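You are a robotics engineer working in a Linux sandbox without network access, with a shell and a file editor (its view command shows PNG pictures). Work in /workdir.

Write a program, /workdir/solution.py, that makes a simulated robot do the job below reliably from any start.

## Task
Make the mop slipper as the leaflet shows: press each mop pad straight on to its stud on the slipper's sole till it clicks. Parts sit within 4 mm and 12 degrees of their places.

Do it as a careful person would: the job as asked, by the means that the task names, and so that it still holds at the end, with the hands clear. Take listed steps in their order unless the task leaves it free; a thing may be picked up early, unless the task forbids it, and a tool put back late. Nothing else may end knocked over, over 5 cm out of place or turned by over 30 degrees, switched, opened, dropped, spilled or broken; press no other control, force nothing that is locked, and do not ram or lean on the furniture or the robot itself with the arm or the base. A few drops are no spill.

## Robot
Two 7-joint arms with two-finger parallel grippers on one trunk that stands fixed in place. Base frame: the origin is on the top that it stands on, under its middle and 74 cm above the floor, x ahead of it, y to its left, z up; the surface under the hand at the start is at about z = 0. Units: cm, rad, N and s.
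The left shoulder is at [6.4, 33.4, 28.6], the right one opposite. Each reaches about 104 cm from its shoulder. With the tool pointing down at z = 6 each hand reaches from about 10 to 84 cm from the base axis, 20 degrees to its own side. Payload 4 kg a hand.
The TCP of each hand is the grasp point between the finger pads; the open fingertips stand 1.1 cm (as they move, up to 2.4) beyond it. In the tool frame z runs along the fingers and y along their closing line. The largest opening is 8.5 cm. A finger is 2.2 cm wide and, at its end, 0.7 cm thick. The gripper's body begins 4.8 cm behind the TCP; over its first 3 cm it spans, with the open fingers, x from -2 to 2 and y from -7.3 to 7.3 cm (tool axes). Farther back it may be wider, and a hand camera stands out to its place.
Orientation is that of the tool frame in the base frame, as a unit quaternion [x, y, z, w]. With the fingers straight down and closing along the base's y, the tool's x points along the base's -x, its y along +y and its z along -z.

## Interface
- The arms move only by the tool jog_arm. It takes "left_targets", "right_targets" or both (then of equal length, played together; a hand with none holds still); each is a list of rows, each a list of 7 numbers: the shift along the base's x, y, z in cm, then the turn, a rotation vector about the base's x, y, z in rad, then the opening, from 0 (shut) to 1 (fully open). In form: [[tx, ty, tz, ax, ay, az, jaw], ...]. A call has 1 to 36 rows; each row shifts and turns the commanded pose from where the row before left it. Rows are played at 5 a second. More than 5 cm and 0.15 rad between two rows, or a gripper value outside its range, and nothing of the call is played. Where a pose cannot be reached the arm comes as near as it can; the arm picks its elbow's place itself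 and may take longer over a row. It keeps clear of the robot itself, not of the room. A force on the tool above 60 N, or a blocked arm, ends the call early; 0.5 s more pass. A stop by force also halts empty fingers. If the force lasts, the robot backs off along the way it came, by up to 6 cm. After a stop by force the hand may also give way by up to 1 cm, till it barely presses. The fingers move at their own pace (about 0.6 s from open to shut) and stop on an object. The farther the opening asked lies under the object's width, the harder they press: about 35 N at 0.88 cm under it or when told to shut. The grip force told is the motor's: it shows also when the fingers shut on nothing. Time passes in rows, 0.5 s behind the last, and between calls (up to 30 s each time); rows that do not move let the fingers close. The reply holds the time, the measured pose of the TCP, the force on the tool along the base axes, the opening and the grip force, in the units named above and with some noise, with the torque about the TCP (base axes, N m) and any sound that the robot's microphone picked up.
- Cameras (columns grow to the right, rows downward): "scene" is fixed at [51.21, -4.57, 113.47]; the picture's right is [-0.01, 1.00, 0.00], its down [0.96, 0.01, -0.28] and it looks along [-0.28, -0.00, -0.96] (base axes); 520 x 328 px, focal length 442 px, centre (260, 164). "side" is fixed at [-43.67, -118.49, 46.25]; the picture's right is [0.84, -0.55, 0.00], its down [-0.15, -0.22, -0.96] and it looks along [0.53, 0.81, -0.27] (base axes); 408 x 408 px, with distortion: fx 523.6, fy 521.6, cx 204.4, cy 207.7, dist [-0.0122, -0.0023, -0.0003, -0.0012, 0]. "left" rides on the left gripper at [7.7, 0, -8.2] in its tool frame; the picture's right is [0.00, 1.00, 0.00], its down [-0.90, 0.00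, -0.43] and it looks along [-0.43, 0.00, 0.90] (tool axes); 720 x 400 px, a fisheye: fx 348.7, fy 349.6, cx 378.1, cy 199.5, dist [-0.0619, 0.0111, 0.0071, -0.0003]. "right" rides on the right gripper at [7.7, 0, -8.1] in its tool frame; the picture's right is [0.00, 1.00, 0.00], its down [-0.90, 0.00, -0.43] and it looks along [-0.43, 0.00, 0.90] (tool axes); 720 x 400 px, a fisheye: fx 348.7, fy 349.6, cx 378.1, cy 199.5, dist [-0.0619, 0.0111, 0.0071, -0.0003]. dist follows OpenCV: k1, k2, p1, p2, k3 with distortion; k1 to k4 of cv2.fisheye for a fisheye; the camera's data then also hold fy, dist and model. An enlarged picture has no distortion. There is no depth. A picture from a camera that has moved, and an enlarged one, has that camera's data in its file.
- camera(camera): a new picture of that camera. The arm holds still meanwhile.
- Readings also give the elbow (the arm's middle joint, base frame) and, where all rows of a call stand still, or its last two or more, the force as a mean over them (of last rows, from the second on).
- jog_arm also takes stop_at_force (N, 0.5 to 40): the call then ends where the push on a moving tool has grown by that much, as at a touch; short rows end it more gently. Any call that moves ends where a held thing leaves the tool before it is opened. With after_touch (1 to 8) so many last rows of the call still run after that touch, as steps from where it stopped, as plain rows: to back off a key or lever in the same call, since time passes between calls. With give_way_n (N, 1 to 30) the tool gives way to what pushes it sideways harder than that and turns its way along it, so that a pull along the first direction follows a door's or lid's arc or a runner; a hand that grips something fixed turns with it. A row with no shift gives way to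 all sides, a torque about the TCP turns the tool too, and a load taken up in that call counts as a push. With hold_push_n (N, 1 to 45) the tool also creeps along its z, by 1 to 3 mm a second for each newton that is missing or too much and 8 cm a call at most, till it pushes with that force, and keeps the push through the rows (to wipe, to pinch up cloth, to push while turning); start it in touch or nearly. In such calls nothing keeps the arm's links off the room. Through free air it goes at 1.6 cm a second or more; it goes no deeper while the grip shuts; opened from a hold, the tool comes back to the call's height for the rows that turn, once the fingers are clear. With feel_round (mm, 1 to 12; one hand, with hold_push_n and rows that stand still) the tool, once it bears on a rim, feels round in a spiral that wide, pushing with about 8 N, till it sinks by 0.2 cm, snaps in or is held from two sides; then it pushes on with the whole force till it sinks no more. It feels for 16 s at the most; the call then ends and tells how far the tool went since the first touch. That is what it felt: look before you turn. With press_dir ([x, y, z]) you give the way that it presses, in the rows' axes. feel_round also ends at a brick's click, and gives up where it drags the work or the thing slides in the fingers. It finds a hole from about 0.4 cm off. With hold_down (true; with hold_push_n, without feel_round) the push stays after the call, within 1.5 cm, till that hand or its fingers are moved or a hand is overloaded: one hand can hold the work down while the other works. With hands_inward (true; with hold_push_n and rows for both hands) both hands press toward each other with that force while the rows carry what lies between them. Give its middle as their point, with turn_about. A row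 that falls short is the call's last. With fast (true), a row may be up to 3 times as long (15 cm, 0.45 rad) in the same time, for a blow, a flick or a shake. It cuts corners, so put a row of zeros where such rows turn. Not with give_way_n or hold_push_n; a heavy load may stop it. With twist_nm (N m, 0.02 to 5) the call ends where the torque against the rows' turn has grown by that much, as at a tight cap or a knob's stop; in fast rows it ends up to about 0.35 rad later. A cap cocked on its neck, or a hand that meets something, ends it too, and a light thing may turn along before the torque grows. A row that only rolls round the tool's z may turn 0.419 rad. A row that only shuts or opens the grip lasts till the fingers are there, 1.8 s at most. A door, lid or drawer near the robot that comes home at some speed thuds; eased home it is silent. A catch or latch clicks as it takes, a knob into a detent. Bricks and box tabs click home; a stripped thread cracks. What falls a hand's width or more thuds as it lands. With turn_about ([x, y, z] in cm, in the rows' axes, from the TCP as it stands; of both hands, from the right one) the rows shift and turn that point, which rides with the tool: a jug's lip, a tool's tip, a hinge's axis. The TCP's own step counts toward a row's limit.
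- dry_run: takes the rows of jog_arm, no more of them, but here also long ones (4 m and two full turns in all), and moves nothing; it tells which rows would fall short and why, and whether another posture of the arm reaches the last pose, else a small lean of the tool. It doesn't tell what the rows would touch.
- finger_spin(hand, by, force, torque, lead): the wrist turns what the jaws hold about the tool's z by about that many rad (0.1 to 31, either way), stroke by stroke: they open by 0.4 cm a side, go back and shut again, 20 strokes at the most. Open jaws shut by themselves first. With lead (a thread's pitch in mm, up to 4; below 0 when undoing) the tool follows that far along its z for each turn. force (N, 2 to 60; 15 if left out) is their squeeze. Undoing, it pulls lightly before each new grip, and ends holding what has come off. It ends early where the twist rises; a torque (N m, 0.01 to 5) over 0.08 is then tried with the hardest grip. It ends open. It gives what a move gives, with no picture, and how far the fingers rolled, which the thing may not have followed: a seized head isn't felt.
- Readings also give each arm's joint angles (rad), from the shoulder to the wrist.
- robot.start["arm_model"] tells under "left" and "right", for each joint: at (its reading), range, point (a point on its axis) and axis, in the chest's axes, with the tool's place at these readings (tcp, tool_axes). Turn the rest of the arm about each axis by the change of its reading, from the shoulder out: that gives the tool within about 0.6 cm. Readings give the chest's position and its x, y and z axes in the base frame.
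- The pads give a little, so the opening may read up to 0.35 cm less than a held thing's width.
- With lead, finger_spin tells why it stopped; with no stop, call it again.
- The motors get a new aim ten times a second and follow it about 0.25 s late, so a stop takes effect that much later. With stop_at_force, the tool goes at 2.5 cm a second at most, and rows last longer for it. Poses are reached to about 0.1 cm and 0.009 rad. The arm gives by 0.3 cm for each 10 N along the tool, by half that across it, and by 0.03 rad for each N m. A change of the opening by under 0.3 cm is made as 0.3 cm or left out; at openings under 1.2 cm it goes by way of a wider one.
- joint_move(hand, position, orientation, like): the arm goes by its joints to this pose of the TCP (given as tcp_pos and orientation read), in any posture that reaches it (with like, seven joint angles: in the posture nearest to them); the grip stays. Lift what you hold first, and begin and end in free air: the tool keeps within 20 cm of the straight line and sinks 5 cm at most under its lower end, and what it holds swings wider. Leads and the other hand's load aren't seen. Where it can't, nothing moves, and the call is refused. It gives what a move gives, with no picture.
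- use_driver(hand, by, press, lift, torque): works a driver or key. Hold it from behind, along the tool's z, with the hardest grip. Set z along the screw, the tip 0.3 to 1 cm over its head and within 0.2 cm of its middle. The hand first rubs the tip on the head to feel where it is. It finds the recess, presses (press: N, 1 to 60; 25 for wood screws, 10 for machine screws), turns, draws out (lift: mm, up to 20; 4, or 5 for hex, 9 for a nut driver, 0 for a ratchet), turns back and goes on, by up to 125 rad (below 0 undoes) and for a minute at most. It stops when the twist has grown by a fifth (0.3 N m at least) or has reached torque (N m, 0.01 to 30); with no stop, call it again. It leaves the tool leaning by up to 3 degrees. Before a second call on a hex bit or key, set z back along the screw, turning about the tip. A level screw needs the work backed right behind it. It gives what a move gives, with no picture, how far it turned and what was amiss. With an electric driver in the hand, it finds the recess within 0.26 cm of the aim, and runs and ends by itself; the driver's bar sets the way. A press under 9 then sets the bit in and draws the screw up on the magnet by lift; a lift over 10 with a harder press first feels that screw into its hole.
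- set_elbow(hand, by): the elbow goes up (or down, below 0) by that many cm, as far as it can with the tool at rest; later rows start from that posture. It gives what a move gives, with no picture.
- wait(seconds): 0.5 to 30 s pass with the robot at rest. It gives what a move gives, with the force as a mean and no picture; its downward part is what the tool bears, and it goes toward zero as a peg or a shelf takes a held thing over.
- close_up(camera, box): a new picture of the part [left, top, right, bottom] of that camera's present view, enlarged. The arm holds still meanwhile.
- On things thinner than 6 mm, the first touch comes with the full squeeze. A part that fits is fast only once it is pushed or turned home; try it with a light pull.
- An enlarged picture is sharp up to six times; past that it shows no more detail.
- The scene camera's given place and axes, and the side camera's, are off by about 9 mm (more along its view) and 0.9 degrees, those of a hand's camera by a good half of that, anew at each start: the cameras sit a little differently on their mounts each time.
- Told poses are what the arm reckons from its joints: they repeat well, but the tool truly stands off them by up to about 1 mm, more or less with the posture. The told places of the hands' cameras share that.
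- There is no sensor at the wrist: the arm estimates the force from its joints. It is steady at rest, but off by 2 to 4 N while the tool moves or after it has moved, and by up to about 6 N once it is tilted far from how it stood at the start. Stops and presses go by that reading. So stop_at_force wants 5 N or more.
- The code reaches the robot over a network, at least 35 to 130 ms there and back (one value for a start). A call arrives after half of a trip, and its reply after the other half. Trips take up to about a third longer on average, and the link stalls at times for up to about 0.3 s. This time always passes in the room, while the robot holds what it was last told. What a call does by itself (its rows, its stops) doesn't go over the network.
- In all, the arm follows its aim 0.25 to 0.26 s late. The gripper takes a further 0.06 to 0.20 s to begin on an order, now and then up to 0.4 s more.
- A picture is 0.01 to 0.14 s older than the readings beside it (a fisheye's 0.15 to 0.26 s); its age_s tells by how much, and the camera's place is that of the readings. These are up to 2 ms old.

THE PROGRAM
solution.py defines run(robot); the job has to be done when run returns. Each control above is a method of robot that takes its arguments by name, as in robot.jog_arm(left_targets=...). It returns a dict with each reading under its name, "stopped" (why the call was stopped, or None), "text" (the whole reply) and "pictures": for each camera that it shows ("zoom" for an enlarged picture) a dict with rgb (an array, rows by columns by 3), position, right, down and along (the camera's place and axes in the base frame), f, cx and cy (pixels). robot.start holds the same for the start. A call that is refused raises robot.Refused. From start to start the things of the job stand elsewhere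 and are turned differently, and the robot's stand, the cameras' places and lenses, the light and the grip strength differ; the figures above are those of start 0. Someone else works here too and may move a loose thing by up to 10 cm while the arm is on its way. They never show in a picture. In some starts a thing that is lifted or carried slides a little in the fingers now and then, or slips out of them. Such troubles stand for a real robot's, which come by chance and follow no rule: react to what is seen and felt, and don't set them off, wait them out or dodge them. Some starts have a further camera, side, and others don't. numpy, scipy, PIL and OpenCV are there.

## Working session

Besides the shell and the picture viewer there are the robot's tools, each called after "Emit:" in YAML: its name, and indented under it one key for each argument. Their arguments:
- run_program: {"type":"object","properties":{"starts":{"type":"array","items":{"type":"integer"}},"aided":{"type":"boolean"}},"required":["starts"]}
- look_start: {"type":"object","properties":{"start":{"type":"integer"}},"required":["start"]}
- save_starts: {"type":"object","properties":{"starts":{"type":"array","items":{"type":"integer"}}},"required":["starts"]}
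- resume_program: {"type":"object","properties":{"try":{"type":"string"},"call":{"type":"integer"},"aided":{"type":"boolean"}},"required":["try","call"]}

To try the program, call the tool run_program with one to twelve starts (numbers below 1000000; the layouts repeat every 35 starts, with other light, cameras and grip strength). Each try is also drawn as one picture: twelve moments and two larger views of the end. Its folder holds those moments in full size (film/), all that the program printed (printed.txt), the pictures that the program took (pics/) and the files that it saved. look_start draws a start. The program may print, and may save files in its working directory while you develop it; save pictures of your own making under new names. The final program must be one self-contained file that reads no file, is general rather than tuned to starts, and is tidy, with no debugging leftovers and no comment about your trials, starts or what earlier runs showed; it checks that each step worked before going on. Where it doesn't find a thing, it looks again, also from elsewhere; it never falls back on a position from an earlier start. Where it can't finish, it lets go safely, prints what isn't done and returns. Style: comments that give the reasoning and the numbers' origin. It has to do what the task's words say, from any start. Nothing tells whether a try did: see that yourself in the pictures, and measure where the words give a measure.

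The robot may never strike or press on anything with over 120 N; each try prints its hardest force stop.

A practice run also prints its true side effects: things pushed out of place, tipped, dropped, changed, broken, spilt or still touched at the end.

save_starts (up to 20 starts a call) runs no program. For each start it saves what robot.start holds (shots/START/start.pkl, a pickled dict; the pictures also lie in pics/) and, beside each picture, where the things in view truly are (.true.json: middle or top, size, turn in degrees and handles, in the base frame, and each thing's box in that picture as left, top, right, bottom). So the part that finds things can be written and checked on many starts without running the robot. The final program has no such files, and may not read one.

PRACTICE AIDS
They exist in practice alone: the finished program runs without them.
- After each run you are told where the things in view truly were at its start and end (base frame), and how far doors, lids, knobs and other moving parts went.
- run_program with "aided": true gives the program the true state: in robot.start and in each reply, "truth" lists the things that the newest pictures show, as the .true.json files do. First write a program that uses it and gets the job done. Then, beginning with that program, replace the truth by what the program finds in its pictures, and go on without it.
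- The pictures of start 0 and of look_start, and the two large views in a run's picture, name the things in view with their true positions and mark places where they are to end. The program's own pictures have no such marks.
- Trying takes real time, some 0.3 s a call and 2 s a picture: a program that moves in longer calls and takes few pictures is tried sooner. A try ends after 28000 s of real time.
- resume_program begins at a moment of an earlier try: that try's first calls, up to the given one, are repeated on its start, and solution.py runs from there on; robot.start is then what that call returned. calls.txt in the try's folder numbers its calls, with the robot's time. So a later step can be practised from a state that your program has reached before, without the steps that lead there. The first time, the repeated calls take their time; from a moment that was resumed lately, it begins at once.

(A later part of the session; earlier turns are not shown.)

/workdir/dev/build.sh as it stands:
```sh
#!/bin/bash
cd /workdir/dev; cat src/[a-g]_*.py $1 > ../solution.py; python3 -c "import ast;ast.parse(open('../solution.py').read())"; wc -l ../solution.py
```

```bash
cd /workdir/dev && ./build.sh && sed -n 1,480p ../solution.py
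```

```text
1720 ../solution.py
"""Makes the mop slipper: presses the nine pads on to their studs in the leaflet's order.

The slipper is found by its pattern of studs, and each hand's camera is calibrated on that pattern.
A pad is measured in the fingers before it is lifted, and its stud just before it is pressed on, as
the socket finds the pin only from 0.2 cm off. It counts as on when the microphone hears it snap.
A pad that no hand can take upright, or that slides or falls, is first stood on a free place of the
table and taken anew. The arms' ways are planned round the slipper, the pads, the leaflet and the robot.

Units are cm, rad and N.
"""
import itertools
from dataclasses import dataclass
from functools import cached_property

import cv2
import numpy as np
from scipy.optimize import least_squares
from scipy.spatial import ConvexHull
from scipy.spatial.distance import cdist
from scipy.spatial.transform import Rotation


# -------------------------------------------------------------------- the kit
# Sizes are in cm, measured on rectified close-ups of the parts. The slipper's frame has its
# origin in the middle of the sole and x toward the toe; a pad's frame has its origin in the
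# socket and lies like the slipper's once the pad is seated.
SOLE_Z, STUD_Z, PIN_Z = 8.2, 8.3, 8.6       # heights over the table, slipper in its cradle
STUD_RADIUS = 0.65
PAD_HEIGHT, PLATE_HEIGHT = 2.6, 0.5
CORE_INSET = 0.4                            # the firm core under the tufts is narrower than the plate
TUFT_INSET = 0.35                           # and so are the tufts' tips


@dataclass
class Shape:
    outline: np.ndarray     # corners of the plate, anticlockwise
    symmetry: int           # how many turns about the socket look the same
    grip: tuple             # the point between the fingers: on the line through a round pad's tip

    def inset(self, by, height):
        """The outline drawn in toward the socket, at a height over the foot."""
        corners = self.outline * (1 - by / np.linalg.norm(self.outline, axis=1, keepdims=True))
        return np.c_[corners, np.full(len(corners), height)]

    @cached_property
    def plate(self):
        return np.vstack([self.inset(0, 0), self.inset(0, PLATE_HEIGHT)])

    @cached_property
    def tufts(self):
        return self.inset(TUFT_INSET, PAD_HEIGHT)

    @cached_property
    def corners(self):
        return np.vstack([self.inset(0, 0), self.tufts])

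    def width(self, direction):
        """The core's width along a unit vector in the pad's frame."""
        across = np.ptp(self.outline @ direction[:2]) - 2 * CORE_INSET * np.linalg.norm(direction[:2])
        return across + PAD_HEIGHT * abs(direction[2])


def rounded_plate(half_x, half_y, radius=0.4):
    middles = np.array([(1, 1), (-1, 1), (-1, -1), (1, -1)]) * (half_x - radius, half_y - radius)
    angles = np.radians(np.add.outer((0, 90, 180, 270), (0, 30, 60, 90)))
    return (middles[:, None] + radius * np.dstack([np.cos(angles), np.sin(angles)])).reshape(-1, 2)


SHAPES = {
    "square": Shape(rounded_plate(2, 2), 4, (0, 0)),
    "long": Shape(rounded_plate(2, 4.15), 2, (0, 0)),
    "heel": Shape(np.array([(2, -4.13), (2, 4.13), (.16, 3.84), (-1.21, 3.0), (-2.08, 1.63), (-2.4, 0),
                            (-2.08, -1.63), (-1.21, -3.0), (.16, -3.84)]), 1, (-0.2, 0)),
    "toe": Shape(np.array([(-1.58, -4.85), (.18, -3.84), (1.5, -2.6), (2.43, -1.18), (2.81, .41),
                           (2.44, 1.94), (1.51, 3.31), (.2, 4.33), (-1.58, 4.87)]), 1, (0.61, 0.2)),
}


@dataclass
class Slot:
    colour: str
    kind: str
    stud: tuple

    def __str__(self):
        return f"the {self.colour} {self.kind} pad for the stud at {self.stud}"


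# The leaflet's steps in their order, from heel to toe; the squares make a chequerboard.
SLOTS = [Slot("teal", "heel", (-11.2, 0)), Slot("red", "long", (-6.75, 0)),
         Slot("teal", "square", (-2.25, 2.25)), Slot("red", "square", (-2.25, -2.25)),
         Slot("red", "square", (2.25, 2.25)), Slot("teal", "square", (2.25, -2.25)),
         Slot("teal", "square", (6.75, 2.25)), Slot("red", "square", (6.75, -2.25)),
         Slot("red", "toe", (10.8, 0.49))]
STUDS = np.array([(*slot.stud, STUD_Z) for slot in SLOTS])

# Heel half, toe half, end posts, side posts and base plate of slipper and cradle, each as
# middle along x, half length, half width, top and corner radius.
SLIPPER_BOXES = [(-5, 8.7, 4.5, PIN_Z, 4.0), (5.5, 8.3, 5.7, PIN_Z, 5.0), (0.3, 15.6, 1.3, SOLE_Z, 0.2),
                 (-6.7, 1.2, 5.5, SOLE_Z, 0.2), (0, 17.2, 5.7, 1.0, 0.1)]
# The leaflet leans back on a stand. Its frame has the origin in the middle of its lower edge.
LEAFLET_WIDTH, LEAFLET_DEPTH, LEAFLET_TOP, LEAFLET_LEAN = 42.0, 19.3, 26.5, np.radians(29.5)

# ------------------------------------------------------------------ the robot
# How far the fingertips stand beyond the TCP at each opening (felt on the table).
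TIP_OPENINGS, TIP_REACH = (0, 2, 4, 5, 6, 8.5), (2.37, 2.38, 2.21, 2.07, 1.87, 1.08)
FULL_OPENING, REACH = 8.5, 104
JOINT_SPARE = 0.07          # rad kept from each joint's end, so straight moves can follow
ARM_MARGIN = 0.9            # cm between parts of the arms under which the robot refuses a pose
UP = np.array([0, 0, 1.0])


def spin(angle):
    """The 2-D rotation by an angle."""
    return np.array([[np.cos(angle), -np.sin(angle)], [np.sin(angle), np.cos(angle)]])


def wrap(angle, period=2 * np.pi):
    return (angle + period / 2) % period - period / 2


def placed(pose, points):
    """Points given in the frame pose = (x, y, yaw), in the base frame; z is kept."""
    out = np.array(points, float)
    out[..., :2] = out[..., :2] @ spin(pose[2]).T + pose[:2]
    return out


def tool_axes(yaw, tilt=0.0):
    """Fingers down, camera looking toward yaw. A tilt swings the fingers that way."""
    return Rotation.from_euler("ZY", [yaw, -tilt]).as_matrix() @ np.diag([-1.0, 1, -1])


def tip_reach(opening):
    return float(np.interp(opening, TIP_OPENINGS, TIP_REACH))


def hand_balls(opening):
    """The hand as balls (x, y, z, radius) in tool axes, measured on pictures of it."""
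    y, z = opening / 2, tip_reach(opening)
    finger = [(-.55, y + .5, z - .55, .55), (.55, y + .5, z - .55, .55), (0, y + .6, z - 1.7, 1.1),
              (0, y + .7, z - 3.2, 1.1), (0, y + 1.8, z - 5, 1.5), (0, y / 2 + 4, -5.2, 1.4),
              (0, 5.7, -7.3, 1.5), (0, 1.5, -7.3, 2.7), (5.8, 2.8, -16, 2.3)]
    middle = [(0, 0, -depth, 4.0) for depth in (11.5, 15, 18.5, 22, 26)]
    fittings = [(8.1, 0, -10, 2.2), (5.3, 0, -11.5, 1.4), (5.8, 0, -16, 2.3),
                (-4, 0, -9.4, 2.1), (-4, 0, -11.4, 2.1)]
    return np.array(finger + [(a, -b, c, r) for a, b, c, r in finger] + middle + fittings)


def finger_corners(opening):
    """Each finger's corners in tool axes: the thin tip, the shoulder behind it, and last the root."""
    y, z = opening / 2, tip_reach(opening)
    edge = [(1.1, y, z), (1.1, y + .7, z), (1.1, y + 1.3, z - .9), (1.1, y, -4), (2, y + 4, -4)]
    finger = np.array([(side * a, b, c) for a, b, c in edge for side in (-1, 1)])
    return np.array([finger, finger * (1, -1, 1)])


def ball_row(start, end, radius, count):
    return np.c_[np.linspace(start, end, count), np.full(count, radius)]


# The camera mast between the arms: foot, clamp, leaning rod and head.
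MAST = np.vstack([[(0, 0, 1.5, 4.9), (0, 0, 5.5, 3.8), (-12, 0, 85, 7.5)],
                  ball_row((-7, 0, 9), (5.5, 0, 9), 2.3, 7),
                  ball_row((0, 0, 11), (-17, 0, 78), 2.3, 24)])


class Arm:
    """Kinematics of one arm from the robot's own arm model. Postures come as rows of q."""

    def __init__(self, model, chest):
        self.axis = np.array(model["axis"]) / np.linalg.norm(model["axis"], axis=1)[:, None]
        self.point = np.array(model["point"]) + chest
        self.at = np.array(model["at"])
        self.low, self.high = np.array(model["range"]).T
        self.tcp = np.array(model["tcp"]) + chest
        self.tool = Rotation.from_matrix(np.transpose(model["tool_axes"])).as_matrix()
        self.cross = np.array([np.cross(np.eye(3), a) for a in self.axis])
        self.foot = self.point[0] * (1, 1, 0)
        p, a = self.point, self.axis
        links = [ball_row(self.foot + (0, 0, 3), p[0] - (0, 0, 2), 4.9, 4),
                 np.vstack([ball_row(p[0] + (0, 0, 2), p[0] + (0, 0, 7), 4.9, 2),
                            ball_row(p[1] - 2.3 * a[1], p[1] + 2.3 * a[1], 5, 2)]),
                 ball_row(p[1], p[2], 5, 5)[1:],
                 np.vstack([ball_row(p[2], p[3], 5, 5)[1:-1],
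                            ball_row(p[3] - 2.3 * a[3], p[3] + 2.3 * a[3], 5, 2)]),
                 ball_row(p[3], p[4], 4.6, 5)[1:],
                 np.vstack([ball_row(p[4], p[5], 4.1, 3)[1:-1],
                            ball_row(p[5] - 1.6 * a[5], p[5] + 1.6 * a[5], 4, 2)])]
        self.link_balls = np.vstack(links)
        self.link = np.concatenate([np.full(len(b), k) for k, b in enumerate(links)])
        self.balks = []         # tool poses that the robot didn't get to

    def balks_at(self, positions, axes):
        """Whether the arm has twice failed to get to such a pose, within 2 cm and 0.3 rad."""
        return sum(cdist([p], positions).min() < 2 and np.trace(a.T @ axes) > 2.9 for p, a in self.balks) >= 2

    def frames(self, q):
        """How each link (0 is the foot) is turned and shifted from its place in the model."""
        turns, shifts = [np.tile(np.eye(3), (len(q), 1, 1))], [np.zeros((len(q), 3))]
        for j, cross in enumerate(self.cross):
            angle = (q[:, j] - self.at[j])[:, None, None]
            turn = turns[j] @ (np.eye(3) + np.sin(angle) * cross + (1 - np.cos(angle)) * (cross @ cross))
            shifts.append(shifts[j] + (turns[j] - turn) @ self.point[j])
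            turns.append(turn)
        return np.stack(turns, 1), np.stack(shifts, 1)

    def pose(self, q):
        turns, shifts = self.frames(np.atleast_2d(q))
        return turns[:, 7] @ self.tcp + shifts[:, 7], turns[:, 7] @ self.tool

    def balls(self, q, tool_balls):
        """Centres (postures x balls x 3) and radii of the links' balls, then the tool's."""
        turns, shifts = self.frames(np.atleast_2d(q))
        home = np.vstack([self.link_balls[:, :3], tool_balls[:, :3] @ self.tool.T + self.tcp])
        link = np.r_[self.link, np.full(len(tool_balls), 7)]
        centres = np.einsum("nbij,bj->nbi", turns[:, link], home) + shifts[:, link]
        return centres, np.r_[self.link_balls[:, 3], tool_balls[:, 3]]

    def solve(self, q, position, axes, steps=25):
        """Damped least squares from the postures q. Returns postures and which of them hold."""
        q = np.array(q, float)
        lever = 20.0                                    # cm that a radian of error counts as
        for step in range(steps + 1):
            turns, shifts = self.frames(q)
            tcp = turns[:, 7] @ self.tcp + shifts[:, 7]
            twist = Rotation.from_matrix(axes @ (turns[:, 7] @ self.tool).transpose(0, 2, 1))
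            error = np.c_[position - tcp, lever * twist.as_rotvec()]
            if step == steps:
                break
            axis = np.einsum("njab,jb->nja", turns[:, :7], self.axis)
            point = np.einsum("njab,jb->nja", turns[:, :7], self.point) + shifts[:, :7]
            jacobian = np.dstack([np.cross(axis, tcp[:, None] - point), lever * axis])
            square = jacobian.transpose(0, 2, 1) @ jacobian + 0.5 * np.eye(6)
            change = (jacobian @ np.linalg.solve(square, error[..., None]))[..., 0]
            q = wrap(q + change / np.maximum(1, np.abs(change).max(1) / 0.5)[:, None])
            q[:, 1::2] = np.clip(q[:, 1::2], self.low[1::2], self.high[1::2])
        inside = (q > self.low + JOINT_SPARE) & (q < self.high - JOINT_SPARE)
        return q, inside.all(1) & (np.abs(error).max(1) < 0.05)


# ------------------------------------------------------------------- the room
@dataclass(eq=False)
class Pad:
    colour: str
    kind: str
    pose: np.ndarray        # x, y and yaw of the pad's own frame
    blur: float = 0.0       # cm that a pixel covered in the picture that gave the pose
    foot: float = 0.0       # the socket's height
    tumble: Rotation = None     # its turn, in place of the yaw, if it doesn't stand level

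    @property
    def shape(self):
        return SHAPES[self.kind]

    @property
    def axes(self):
        return (Rotation.from_euler("z", self.pose[2]) if self.tumble is None else self.tumble).as_matrix()

    @property
    def middle(self):
        return self.locate(np.array([*self.shape.grip, PAD_HEIGHT / 2]))

    @property
    def stands(self):
        """Whether it is upright on the table. Propped on the cradle's base plate it leans by 0.15 rad at most."""
        return self.foot < 1 and self.axes[2, 2] > np.cos(0.25)

    def locate(self, points):
        """Points given in the pad's frame, in the base frame."""
        return np.r_[self.pose[:2], self.foot] + points @ self.axes.T


class Room:
    """What is known to stand on the table, and how far points are from it."""

    def __init__(self, feet):
        self.feet = feet
        self.slipper = None
        self.leaflet = None
        self.pads = []      # lying loose
        self.seated = {}    # by their number in SLOTS
        self.visited = []   # places where things of the job were seen

    @property
    def all_pads(self):
        return self.pads + list(self.seated.values())

    def boxes(self, without):
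        """Rows of x, y, yaw, half length, half width, top and corner radius."""
        rows = []
        if self.slipper is not None:
            rows += [(*placed(self.slipper, (x, 0)), self.slipper[2], *rest) for x, *rest in SLIPPER_BOXES]
        for pad in (pad for pad in self.all_pads if pad not in without):
            low, high = pad.shape.outline.min(0), pad.shape.outline.max(0)
            rows.append((*placed(pad.pose, (low + high) / 2), pad.pose[2], *(high - low) / 2, pad.foot + PAD_HEIGHT, 1))
        return np.array(rows).reshape(-1, 7)

    def box_distance(self, points, without=()):
        x, y, yaw, length, width, top, corner = self.boxes(without).T
        dx, dy = points[..., :1] - x, points[..., 1:2] - y
        along = np.abs(dx * np.cos(yaw) + dy * np.sin(yaw)) - length + corner
        across = np.abs(dy * np.cos(yaw) - dx * np.sin(yaw)) - width + corner
        side = outside(along, across) - corner
        return outside(side, points[..., 2:] - top).min(-1, initial=np.inf)

    def over_sole(self, point):
        x, y = (point[:2] - self.slipper[:2]) @ spin(self.slipper[2])
        return abs(x) < 13 and abs(y) < 4.5

    def on_base_plate(self, corners):
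        """Whether an outline on the table reaches on to the cradle's base plate."""
        inside = np.abs((corners - self.slipper[:2]) @ spin(self.slipper[2])) < SLIPPER_BOXES[-1][1:3]
        return inside.all(1).any()

    def printed_sheets(self):
        """The corners of the leaflet's face, if it was found: the pads printed there are no pads."""
        face = [(side * LEAFLET_WIDTH / 2, z * np.tan(LEAFLET_LEAN), z) for side in (-1, 1) for z in (0, LEAFLET_TOP)]
        return [] if self.leaflet is None else [placed(self.leaflet, face)]

    def leaflet_distance(self, points):
        """The leaflet on its stand is a wedge."""
        if self.leaflet is None:
            return np.full(points.shape[:-1], np.inf)
        x, y = np.moveaxis((points[..., :2] - self.leaflet[:2]) @ spin(self.leaflet[2]), -1, 0)
        z = points[..., 2]
        front = z * np.sin(LEAFLET_LEAN) - y * np.cos(LEAFLET_LEAN)
        wedge = np.maximum(np.maximum(front, y - LEAFLET_DEPTH), z - LEAFLET_TOP)
        return outside(np.abs(x) - LEAFLET_WIDTH / 2, wedge)

    def unknown_distance(self, points):
        """Away from the job's own things, anything as tall as a leaflet may stand."""
        known = [foot[:2] for foot in self.feet] + [(-1, 0)]
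        if self.leaflet is not None:
            known += self.visited
        planes = ConvexHull(known).equations
        beyond = (points[..., :2] @ planes[:, :2].T + planes[:, 2]).max(-1)
        return np.maximum(15 - beyond, points[..., 2] - LEAFLET_TOP - 1)

    def distance(self, points, without=()):
        return np.minimum.reduce([self.box_distance(points, without), self.leaflet_distance(points),
                                  self.unknown_distance(points)])


def outside(a, b):
    """Distance to a corner, from the signed distances to its two faces."""
    return np.hypot(np.maximum(a, 0), np.maximum(b, 0)) + np.minimum(np.maximum(a, b), 0)


class Planner:
    """Finds clear postures and paths for one arm while the other one stands still."""

    def __init__(self, arm, room, robot_balls, tool_balls, rng, without=()):
        self.arm, self.room, self.rng = arm, room, rng
        self.robot_balls, self.tool_balls, self.without = robot_balls, tool_balls, without
        self.link = np.r_[arm.link, np.full(len(tool_balls), 7)]

    def gap(self, q):
        """The least distance of each posture from the room, the rest of the robot and itself."""
        centres, radii = self.arm.balls(q, self.tool_balls)
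        moving = self.link >= 2
        points, size = centres[:, moving], radii[moving]
        # Near the table only the fingertips may come close: they count as 2 cm higher.
        table = points[..., 2] + np.where(size < 0.6, 2, 0)
        others = cdist(points.reshape(-1, 3), self.robot_balls[:, :3]) - self.robot_balls[:, 3]
        gap = np.minimum.reduce([self.room.distance(points, self.without), table,
                                 others.min(1).reshape(table.shape)]) - size
        far, near = self.link >= 6, self.link <= 2
        own = np.linalg.norm(centres[:, far, None] - centres[:, None, near], axis=-1)
        own -= radii[far, None] + radii[near] + ARM_MARGIN
        return np.minimum(gap.min(1), own.min((1, 2)))

    def postures(self, now, stations, axes, least=0.3, tries=24):
        """Postures from which the tool can go straight through each list of stations.

        Returns, for those with a gap of at least `least`, the list's number, the posture
        at its first station and a cost that grows as the gap shrinks.
        """
        stations, axes = np.array(stations, float), np.array(axes)
        which = np.repeat(np.arange(len(stations)), tries)
        q = self.rng.uniform(self.arm.low, self.arm.high, (len(which), 7)) * (1, .6, 1, 1, 1, .8, 1)
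        near = np.arange(len(q)) % tries < tries // 3
        q[near] = now + self.rng.normal(0, 0.4, (near.sum(), 7))
        q[::tries] = now
        gap = np.array([-np.inf if self.arm.balks_at(*way) else np.inf for way in zip(stations, axes)])[which]
        for k in reversed(range(stations.shape[1])):
            first = k == stations.shape[1] - 1
            new, good = self.arm.solve(q, stations[which, k], axes[which], 30 if first else 6)
            good &= first | (np.abs(new - q).max(1) < 0.7)
            q, which, gap = new[good], which[good], gap[good]
            if len(q):
                gap = np.minimum(gap, self.gap(q))
                q, which, gap = q[gap > least], which[gap > least], gap[gap > least]
            if not len(q):
                return which, q, gap
        # Costs are in radians of joint travel. Joints near their ends cost, too, and so does an
        # upper arm that leans back or is rolled over: the way there leads over the mast.
        spare = np.minimum(q - self.arm.low, self.arm.high - q).min(1)
        awkward = 4 * np.maximum(-0.2 - q[:, 1], 0) + 1.5 * np.maximum(np.abs(q[:, 2]) - 0.9, 0)
        return which, q, np.maximum(3 - gap, 0) + 4 * np.maximum(0.3 - spare, 0) + awkward

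    def line_test(self, start, goal, margin=3.0):
        """A test whether a line in joint space is clear, on the way from start to goal."""
        ends = np.array([start, goal])
        end_gaps = self.gap(ends)

        def clear(a, b):
            q = np.linspace(a, b, 2 + int(np.abs(b - a).max() / 0.03))
            # An end may be tighter than the margin; from there the gap has to grow.
            needed = (end_gaps - 0.3 + 2 * np.abs(q[:, None] - ends).max(2)).min(1)
            needed = np.minimum(needed, margin)
            return all((self.gap(q[k::4]) > needed[k::4]).all() for k in range(min(4, len(q))))

        return clear

    def best_route(self, start, goals, costs):
        """The number of the goal that is cheapest with its way, and the postures of that way or None."""
        order = np.argsort(costs + travel(start, goals))
        least = costs[order[0]] + travel(start, goals[order[0]])
        for k in order[:12]:
            if costs[k] + travel(start, goals[k]) < least + 1.2 and self.line_test(start, goals[k])(start, goals[k]):
                return k, [start, goals[k]]
        routes = [(k, self.detour(start, goals[k])) for k in order[:6:2]]
        return min(((k, route) for k, route in routes if route), default=(order[0], None),
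                   key=lambda found: costs[found[0]] + route_cost(found[1]))

    def detour(self, start, goal):
        """Postures from start to goal, joined by clear lines in joint space; None if none."""
        clear = self.line_test(start, goal)
        route = self.grow_trees(start, goal, clear)
        if route is None:
            return None
        # Cut corners: join random points of the route wherever that is clear.
        for _ in range(40):
            if len(route) == 2:
                break
            i, j = np.sort(self.rng.choice(len(route) - 1, 2, replace=False))
            u, v = np.clip(self.rng.uniform(-0.7, 1, 2), 0, 1)
            a, b = route[i] + u * (route[i + 1] - route[i]), route[j + 1] + v * (route[j] - route[j + 1])
            shorter = route[:i + 1] + [a] * int(u > 0) + [b] * int(v > 0) + route[j + 1:]
            if route_cost(shorter) < route_cost(route) and clear(a, b):
                route = shorter
        return route

    def grow_trees(self, start, goal, clear):
        """Two random trees grow from the ends till they can be joined (RRT-Connect)."""
        trees = [[[start]], [[goal]]]
        for attempt in range(500):
            tree, other = trees[attempt % 2], trees[1 - attempt % 2]
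            aim = start + self.rng.uniform() * (goal - start) + self.rng.normal(0, 0.3 + attempt / 200, 7)
            aim = np.clip(aim, self.arm.low + JOINT_SPARE, self.arm.high - JOINT_SPARE)
            branch = min(tree, key=lambda b: np.linalg.norm(b[-1] - aim))
            step = aim - branch[-1]
            node = branch[-1] + step * min(1, self.rng.uniform(0.2, 1) / np.abs(step).max())
            if not clear(branch[-1], node):
                continue
            tree.append(branch + [node])
            for mate in sorted(other, key=lambda b: np.linalg.norm(b[-1] - node))[:2]:
                if clear(node, mate[-1]):
                    route = tree[-1] + mate[::-1]
                    return route[::-1] if attempt % 2 else route
        return None

    def legs(self, a, b):
        """Splits a line till joint_move's rules hold: near the chord, and sinking little."""
        tcp = self.arm.pose(np.linspace(a, b, 15))[0]
        bow = np.linalg.norm(tcp - np.linspace(tcp[0], tcp[-1], 15), axis=1).max()
        if bow < 14 and tcp[:, 2].min() > min(tcp[0, 2], tcp[-1, 2]) - 3:
            return [b]
        return self.legs(a, (a + b) / 2) + self.legs((a + b) / 2, b)


def travel(a, b):
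    """The joint that turns most sets a move's time; the others count a little."""
    change = np.abs(a - b)
    return change.max(-1) + 0.1 * change.sum(-1)


def route_cost(route):
    return sum(travel(a, b) + 0.3 for a, b in zip(route, route[1:]))
```

```bash
cd /workdir/dev && cat src/e_vision.py src/e_wstray.py
```

```text
# --------------------------------------------------------------- the pictures
CAMERA_AT, CAMERA_ALONG = np.array([7.7, 0, -8.2]), np.array([-0.43, 0, 0.903])    # in tool axes
RAY_ANGLES = np.linspace(0, 1.35, 3000)


class Camera:
    """What is learnt about one camera: its mounting error and the table's colour in it."""

    def __init__(self, name):
        self.name = name
        self.error = np.zeros(6)        # shift and turn in the camera's own axes
        self.calibrated = False
        self.table = None


class View:
    """A picture and the geometry of its rays."""

    def __init__(self, picture, camera, fingers=()):
        self.rgb, self.camera = picture["rgb"].astype(np.float32), camera
        self.told_position = np.array(picture["position"])
        self.told_axes = Rotation.from_matrix(np.c_[picture["right"], picture["down"], picture["along"]])
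        self.focal = np.array([picture["f"], picture.get("fy", picture["f"])])
        self.centre = np.array([picture["cx"], picture["cy"]]) - 0.5
        self.radii = np.tan(RAY_ANGLES)
        if picture.get("model") == "fisheye":
            self.radii = RAY_ANGLES * np.polyval([*picture["dist"][::-1], 1], RAY_ANGLES ** 2)
        self.grey = np.log(self.rgb.mean(2) + 10)
        self.fingers = self.covered(fingers, 0.1)   # they are glossy, and mirror the colours near them

    def place(self, error=None):
        """The camera's true position and axes."""
        error = self.camera.error if error is None else error
        return (self.told_position + self.told_axes.as_matrix() @ error[:3],
                (self.told_axes * Rotation.from_rotvec(error[3:])).as_matrix())

    def project(self, points, error=None):
        position, axes = self.place(error)
        local = (points - position) @ axes
        off = np.linalg.norm(local[..., :2], axis=-1, keepdims=True) + 1e-9
        radius = np.interp(np.arctan2(off, local[..., 2:]), RAY_ANGLES, self.radii)
        return local[..., :2] / off * radius * self.focal + self.centre

    def on_plane(self, pixels, height):
        """Where the pixels' rays meet a level plane; far away for rays that don't."""
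        position, axes = self.place()
        flat = (pixels - self.centre) / self.focal
        radius = np.linalg.norm(flat, axis=-1, keepdims=True) + 1e-9
        angle = np.interp(radius, self.radii, RAY_ANGLES)
        rays = np.concatenate([flat / radius * np.sin(angle), np.cos(angle)], -1) @ axes.T
        return position + rays * (height - position[2]) / np.minimum(rays[..., 2:], -0.05)

    def sample(self, image, points):
        """The image's values at a 2-D array of points in the room; zero outside the picture."""
        return cv2.remap(image.astype(np.float32), self.project(points).astype(np.float32), None, cv2.INTER_LINEAR)

    def scale(self, point):
        """How many pixels make a cm at a point."""
        return self.focal[0] / np.linalg.norm(point - self.told_position)

    def covered(self, bodies, margin):
        """The pixels within a margin of convex bodies, each given by its corners."""
        mask = np.zeros(self.grey.shape, np.uint8)
        for corners in bodies:
            hull = cv2.convexHull(np.round(self.project(corners)).astype(np.int32))
            cv2.fillConvexPoly(mask, hull, 1)
            cv2.polylines(mask, [hull], True, 1, 1 + int(2 * margin * self.scale(corners[0])))
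        return mask > 0

    def coloured(self, colour):
        """The pixels that show a pad's colour.

        Red pads have five times as much red as green, teal ones five times as much green as
        red; table, wood, lining and denim stay under 1.7 times. A blurred edge is put halfway
        between the values on its two sides.
        """
        red, green, blue = np.moveaxis(cv2.GaussianBlur(self.rgb, (0, 0), 0.6), 2, 0)
        value = red - 2.1 * green if colour == "red" else green - 1.55 * red
        sure = (value > 3) & (blue < 1.3 * np.maximum(red, green))
        near = np.ones((7, 7))
        halfway = value > (cv2.erode(value, near) + cv2.dilate(value, near)) / 2
        return (sure | (halfway & (cv2.dilate(sure.astype(np.uint8), near[:5, :5]) > 0))) & ~self.fingers

    def bare(self, slipper, shadows=False):
        """The pixels that show the table, whose colour is the commonest one round the slipper.

        The wood of cradle and floor lies 0.2 from the table in log(blue / green). Deep shadows,
        which count only if asked for, are up to 1.2 darker in log(grey) and 0.2 warmer in both ratios.
        """
        logs = np.log(cv2.GaussianBlur(self.rgb, (0, 0), 1.0) + 4)
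        colours = np.dstack([logs[..., (0, 2)] - logs[..., 1:2], self.grey])
        if self.camera.table is None:
            seen = self.sample(colours, grid(slipper, 30, 1.5, 0)).reshape(-1, 3)
            seen = seen[np.linalg.norm(seen[:, :2], axis=1) > 0.2]      # greys are robot, sole or paper
            if not len(seen):
                return np.zeros(self.grey.shape, bool)
            self.camera.table = seen[(cdist(seen / (1, 1, 3), seen / (1, 1, 3)) < 0.06).sum(1).argmax()]
        off = colours - self.camera.table
        shade = shadows * np.maximum(-off[..., 2], 0)
        tint = (off[..., :2] - shade[..., None] * (0.07, -0.09)) / (0.11, 0.16)
        return (np.linalg.norm(tint, axis=-1) < 1 + shade / 2) & (off[..., 2] > -0.95 - 0.5 * shadows) & ~self.fingers


def grid(centre, span, pitch, height):
    """Points of a level square; the first index runs along x, the second along y."""
    steps = np.arange(-round(span / pitch), round(span / pitch) + 1) * pitch
    return np.stack(np.meshgrid(centre[0] + steps, centre[1] + steps, [height], indexing="ij"), -1)[:, :, 0]


def ring(inner, outer, pitch):
    """An averaging kernel between two radii."""
    radius = np.linalg.norm(grid((0, 0), outer, pitch, 0), axis=-1)
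    kernel = ((radius >= inner) & (radius <= outer)).astype(np.float32)
    return kernel / kernel.sum()


def best_match(maps, offsets, points, yaws):
    """The pose (x, y, yaw) on a grid at which the maps, read at their offsets, have the highest mean."""
    pitch = points[1, 0, 0] - points[0, 0, 0]
    border, size = int(np.linalg.norm(offsets, axis=1).max() / pitch) + 2, len(points)
    maps = [np.pad(values, border) for values in maps]
    best, pose = -np.inf, None
    for yaw in yaws:
        corners = np.round(offsets @ spin(yaw).T / pitch).astype(int) + border
        total = sum(values[i:i + size, j:j + size] for values, (i, j) in zip(maps, corners))
        peak = np.unravel_index(total.argmax(), total.shape)
        if total[peak] > best:
            best, pose = total[peak], np.array([*points[peak][:2], yaw])
    return pose, best / len(maps)


def search_slipper(view, centre, span, seated=()):
    """The slipper's rough pose, by its pattern of studs and seated pads, and how well that fits.

    The studs mirror the room, so they may be brighter or darker than the sole. What marks
    them is a spot of any shade on an even ground.
    """
    pitch = 0.2
    points = grid(centre, span, pitch, STUD_Z)
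    grey = view.sample(view.grey, points)
    disc, ground = ring(0, STUD_RADIUS, pitch), ring(1.05, 1.5, pitch)
    level = cv2.filter2D(grey, -1, ground)
    uneven = cv2.filter2D(grey ** 2, -1, ground) - level ** 2
    spot = cv2.filter2D(grey ** 2, -1, disc) - 2 * level * cv2.filter2D(grey, -1, disc) + level ** 2
    studs = cv2.dilate(spot / (spot + 3 * np.abs(uneven) + 0.03 ** 2), np.ones((3, 3)))
    pads = {colour: cv2.filter2D(view.sample(view.coloured(colour), points), -1, ring(0, 1.8, pitch))
            for colour in {SLOTS[number].colour for number in seated}}
    maps = [pads[slot.colour] if number in seated else studs for number, slot in enumerate(SLOTS)]
    return best_match(maps, STUDS[:, :2], points, np.radians(np.arange(0, 360, 2)))


def find_stud(view, near, span):
    """The middle of the stud's rim within span of a point, and how clear the rim is.

    Edges count by how well they run round a circle, whichever side is the brighter one.
    """
    pitch, reach = 0.03, 0.9
    points = grid(near, span + reach, pitch, STUD_Z)
    grey = cv2.GaussianBlur(view.sample(view.grey, points), (0, 0), 1.0)
    slope = cv2.Sobel(grey, -1, 0, 1) + 1j * cv2.Sobel(grey, -1, 1, 0)
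    edges = slope ** 2 / (np.abs(slope) + 0.06) ** 1.5      # squaring drops the sign
    offsets = grid((0, 0), reach, pitch, 0) @ (1, 1j, 0)
    rim = np.exp(-0.5 * ((np.abs(offsets) - STUD_RADIUS) / 0.04) ** 2)
    kernel = rim / rim.sum() * np.exp(2j * np.angle(offsets))
    score = cv2.filter2D(edges.real, -1, kernel.real) + cv2.filter2D(edges.imag, -1, kernel.imag)
    inner = slice(len(rim) // 2, -(len(rim) // 2))
    score, points = score[inner, inner], points[inner, inner]
    weight = np.maximum(score - 0.9 * score.max(), 0) + 1e-12
    return np.tensordot(weight, points, 2) / weight.sum(), score.max()


def sight_studs(view, slipper, numbers, span=0.6):
    """The clearly seen ones of these studs near their expected places, by number."""
    found, pads = {}, view.coloured("red") | view.coloured("teal")
    for number in numbers:
        near = placed(slipper, STUDS[number])
        if view.sample(view.grey, grid(near, span + 0.6, span + 0.6, STUD_Z)).min() > 0:
            point, clarity = find_stud(view, near, span)
            # The bare sole scores 0.01 and a stud 0.25 or more, but tufts in front of it look round, too.
            if clarity > 0.12 and view.sample(pads, grid(point, 0.9, 0.3, STUD_Z)).mean() < 0.3:
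                found[number] = point
    return found


def calibrate(camera, sightings, slipper):
    """Fits the camera's mounting error and the slipper's pose to studs seen from several sides.

    sightings: views, each with the studs' numbers and pixels. Returns the pose and the misfit.
    The arm's own error of up to 1 mm is about two pixels; the mounts are off by about 4 mm
    and 0.01 rad along each axis.
    """
    spread = np.repeat([0.4, 0.01], 3)

    def misses(x):
        pixels = [view.project(placed(x[6:], STUDS[numbers]), x[:6]) - seen for view, numbers, seen in sightings]
        return np.r_[np.vstack(pixels).ravel() / 2, x[:6] / spread]

    fit = least_squares(misses, np.r_[camera.error, slipper], loss="soft_l1", x_scale="jac")
    camera.error = fit.x[:6]
    return fit.x[6:], np.sqrt(np.mean(fit.fun ** 2))


DIRECTIONS = np.radians(np.arange(0, 360, 5))
NORMALS = np.c_[np.cos(DIRECTIONS), np.sin(DIRECTIONS)]


@dataclass
class Blob:
    """A patch of pad colour, by its outermost pixel in each of the DIRECTIONS on the table."""
    view: View
    colour: str
    pixels: np.ndarray
    free: np.ndarray        # where that pixel is the pad's own edge, with nothing in front of it

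    @property
    def extents(self):
        return (self.view.on_plane(self.pixels, 0)[:, :2] * NORMALS).sum(1)

    @property
    def blur(self):
        """How many cm a pixel covers here."""
        corners = self.view.on_plane(self.pixels.mean(0) + [(0, 0), (1, 0), (0, 1)], 0)
        return np.linalg.norm(corners[1:] - corners[0], axis=1).max()

    def model_extents(self, kind, pose):
        """How far the plate and the tufts of a pad would seem to reach in each direction."""
        camera = self.view.place()[0]
        for corners in (SHAPES[kind].plate, SHAPES[kind].tufts):
            rays = placed(pose, corners) - camera
            yield ((camera[:2] - rays[:, :2] * camera[2] / rays[:, 2:]) @ NORMALS.T).max(0)

    def fit(self, kind, pose):
        """Fits a pad's pose. Returns it and the misfit in spreads.

        On the camera's side the outline is the plate's sharp edge; on the far side it is
        the ragged tufts, which count far less.
        """
        extents, sharp = self.extents, 0.02 + 0.8 * self.blur
        for floor in (0.3, 0):
            plate, tufts = self.model_extents(kind, pose)
            spread = floor + sharp + np.interp(tufts - plate, (-0.5, -0.1), (0, 0.25))

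            def misses(pose):
                miss = (extents - np.maximum(*self.model_extents(kind, pose))) / spread
                return np.where(self.free, miss, np.maximum(miss, 0.05 * miss))     # a hidden edge may fall short

            fit = least_squares(misses, pose, loss="soft_l1", max_nfev=25)
            pose = fit.x
        return pose, np.sqrt(np.mean(fit.fun ** 2))

    def identify(self):
        """The upright pad that explains this patch best, and its misfit."""
        guesses, extents = [], self.extents
        for kind in {slot.kind for slot in SLOTS if slot.colour == self.colour}:
            tries = []
            for yaw in np.arange(0, 2 * np.pi / SHAPES[kind].symmetry, np.pi / 12):
                pose = np.r_[self.view.on_plane(self.pixels.mean(0), PAD_HEIGHT / 2)[:2], yaw]
                miss = extents - np.maximum(*self.model_extents(kind, pose))
                shift = 2 * miss @ NORMALS / len(NORMALS)
                tries.append((np.abs(miss - NORMALS @ shift).mean(), pose + (*shift, 0)))
            pose, misfit = self.fit(kind, min(tries, key=lambda t: t[0])[1])
            guesses.append((Pad(self.colour, kind, pose, self.blur), misfit))
        return min(guesses, key=lambda guess: guess[1])


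def blobs(view, colour, background):
    """The patches of a colour. An edge is free where the background shows just beyond it."""
    mask = cv2.morphologyEx(view.coloured(colour).astype(np.uint8), cv2.MORPH_CLOSE, np.ones((3, 3)))
    for contour in cv2.findContours(mask, cv2.RETR_EXTERNAL, cv2.CHAIN_APPROX_NONE)[0]:
        pixels = contour[:, 0].astype(float)
        points = view.on_plane(pixels, 0)
        if len(pixels) < 16 or not 2.5 < np.ptp(points[:, :2], axis=0).max() < 18:
            continue
        outermost = (points[:, :2] @ NORMALS.T).argmax(0)
        edge = points[outermost]
        outward = view.project(edge + 0.1 * np.c_[NORMALS, 0 * DIRECTIONS]) - pixels[outermost]
        outward /= np.linalg.norm(outward, axis=1, keepdims=True)
        # The contour runs through the last pixels inside, and blur rounds the corners off.
        blob = Blob(view, colour, pixels[outermost] + outward, None)
        beyond = (blob.pixels + (3 + 0.15 / blob.blur) * outward).astype(np.float32)
        blob.free = cv2.remap(background.astype(np.uint8), beyond[None], None, cv2.INTER_NEAREST)[0] > 0
        yield blob


def measure_pad(view, pad):
    """The exact pose of a pad that stands between the fingers; None if it doesn't look as it should."""
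    middle = view.project(pad.locate(UP))
    blob = min(blobs(view, pad.colour, ~view.fingers), default=None,
               key=lambda blob: np.linalg.norm(blob.pixels.mean(0) - middle))
    if blob is None:
        return None
    pose, misfit = blob.fit(pad.kind, pad.pose)
    return pose if misfit < 1.5 and abs(wrap(pose[2] - pad.pose[2])) < 0.1 else None


def find_leaflet(bare, points, slipper):
    """The leaflet's pose from a map of the bare table: it covers a strip with two square corners."""
    half = LEAFLET_WIDTH / 2
    along, back = np.linspace(1.5 - half, half - 1.5, 12), (1.5, 2.5, 3.5, 4.5)
    covered = [(x, 1) for x in along] + [(side * (half - 1), y) for side in (-1, 1) for y in back]
    clear = [(x, -1) for x in along] + [(side * (half + 1 + y / 4), y) for side in (-1, 1) for y in back]
    bare = cv2.blur(bare.astype(np.float32), (3, 3))
    near = np.linalg.norm(points[..., :2] - slipper[:2], axis=-1) < 55      # a farther one is not in the way
    maps = [(1 - bare) * near] * len(covered) + [bare] * len(clear)
    return best_match(maps, np.array(covered + clear), points, np.radians(np.arange(0, 360, 2)))


def slide_between(before, after, hold_points):
    """By how many cm the held pad has moved in the picture, found by matching patches of its tufts."""
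    detail = [view.grey - cv2.GaussianBlur(view.grey, (0, 0), 8) for view in (before, after)]
    half, reach, moved = 28, 45, 0.0
    for column, row in before.project(hold_points).astype(int):
        patch = detail[0][row - half:row + half, column - half:column + half]
        window = cv2.getRectSubPix(detail[1], (2 * (half + reach),) * 2, (column - 0.5, row - 0.5))
        _, match, _, corner = cv2.minMaxLoc(cv2.matchTemplate(window, patch, cv2.TM_CCOEFF_NORMED))
        moved = max(moved, np.hypot(*np.subtract(corner, reach)) if match > 0.4 else reach)
    return moved * np.linalg.norm(hold_points[0] - before.place()[0]) / before.focal[0]


# ------------------------------------------------------- a pad that has fallen
def read_at(image, pixels):
    return cv2.remap(image.astype(np.float32), pixels.astype(np.float32), None, cv2.INTER_LINEAR)


class Silhouette:
    """What one view tells about a pad that lies anyhow near a point."""

    def __init__(self, view, own, unexplained, background, point, reach):
        self.view, self.scale = view, view.scale(point)
        self.spill = cv2.distanceTransform(background.astype(np.uint8), cv2.DIST_L2, 3) / self.scale
        pixels = np.argwhere(unexplained)[:, ::-1]
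        pixels = pixels[np.linalg.norm(pixels - view.project(point), axis=1) < reach * self.scale]
        self.extents = (pixels @ NORMALS[::3].T).max(0, initial=-np.inf)
        grey = cv2.GaussianBlur(view.grey, (0, 0), 0.07 * self.scale)
        # Log(grey) changes by under 0.4 a cm on the smooth plate, and by over 1 on the tufts.
        self.tufted = own * np.interp(np.hypot(*np.gradient(grey)) * self.scale, (0.4, 1.0), (-1, 1))

    def misfit(self, corners, underside, up):
        """For many poses: how far the pad would stand out into the background, how much of its
        colour it would leave uncovered, and how smooth its underside looks where that would show."""
        pixels = self.view.project(corners)
        uncovered = np.maximum(self.extents - (pixels @ NORMALS[::3].T).max(1), 0) / self.scale
        sight = underside.mean(1) - self.view.told_position
        shown = np.maximum((sight * up).sum(1) / np.linalg.norm(sight, axis=1), 0)
        tufted = read_at(self.tufted, self.view.project(underside)).mean(1)
        return softened(read_at(self.spill, pixels)) + softened(uncovered) + 0.15 * shown * tufted


def softened(misses):
    """The mean miss in cm, with those within the tufts' raggedness counting for little."""
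    return (np.hypot(misses, 0.2) - 0.2).mean(1)


def locate_stray(views, colour, kind, room, near, rng):
    """Finds a pad that isn't on the room's map, in any posture, from views of several sides; else None.

    Its rough place is where most views show its colour with no known pad to account for it.
    From there a swarm of poses is bred, in ever smaller steps, to fit the silhouettes.
    """
    if len(views) < 2:
        return None
    shape, known = SHAPES[kind], [pad.locate(pad.shape.corners) for pad in room.all_pads if pad.colour == colour]
    own = [view.coloured(colour) for view in views]
    bare = [view.bare(room.slipper, shadows=True) for view in views]
    unexplained = [cv2.morphologyEx((mask & ~view.covered(known + room.printed_sheets(), 0.6)).astype(np.uint8),
                                    cv2.MORPH_OPEN, np.ones((3, 3))) for view, mask in zip(views, own)]
    cells = np.vstack([grid(near, 20, 0.6, z) for z in np.arange(1.3, SOLE_Z + 2 * PAD_HEIGHT, 0.6)])
    votes = sum(view.sample(cv2.blur(new + 0.25 * mask - table, (31, 31)), cells)
                for view, new, mask, table in zip(views, unexplained, own, bare))
    votes[room.box_distance(cells) < -1.5] = 0
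    if votes.max() < 0.25 * len(views) + 0.8:       # a known pad gets just 0.25 from each view
        return None
    point = cells[np.unravel_index(votes.argmax(), votes.shape)]
    # On the slipper only other pads can hide it; on the table anything can.
    on_slipper, backgrounds = point[2] > SOLE_Z - 1, bare
    if on_slipper:
        backgrounds = [~(view.coloured("red") | view.coloured("teal") | view.fingers) for view in views]
    reach = np.ptp(shape.outline[:, 1]) + 1
    silhouettes = [Silhouette(*masks, point, reach) for masks in zip(views, own, unexplained, backgrounds)]
    middle = np.array([*shape.grip, PAD_HEIGHT / 2])
    model = np.vstack([shape.inset(0.8, 0), shape.corners]) - middle

    def misfit(middles, turns):
        axes = turns.as_matrix()
        underside, corners = np.split(middles[:, None] + model @ axes.transpose(0, 2, 1), [len(shape.outline)], axis=1)
        gaps = room.box_distance(corners) + CORE_INSET if on_slipper else corners[..., 2]
        # The pad doesn't sink into things, but its weight makes the lower of two poses the likelier.
        return (sum(silhouette.misfit(corners, underside, axes[:, :, 2]) for silhouette in silhouettes)
                + 6 * softened(np.minimum(gaps, 0)) + 0.12 * middles[:, 2])

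    middles, turns = point + rng.normal(0, reach / 6, (4000, 3)), Rotation.from_quat(rng.normal(size=(4000, 4)))
    for step, kept in zip(np.geomspace(0.6, 0.03, 14), np.geomspace(300, 10, 14).astype(int)):
        parents = np.resize(np.argsort(misfit(middles, turns))[:kept], 200 + 5 * kept)
        changes = rng.normal(0, step, (len(parents), 6)) * (np.arange(len(parents)) >= kept)[:, None]
        middles, turns = middles[parents] + changes[:, :3], Rotation.from_rotvec(changes[:, 3:] / 2.5) * turns[parents]
    socket, axes = middles[0] - turns[0].apply(middle), turns[0].as_matrix()
    return Pad(colour, kind, np.r_[socket[:2], np.arctan2(axes[1, 0], axes[0, 0])], 0.2, socket[2], turns[0])
```

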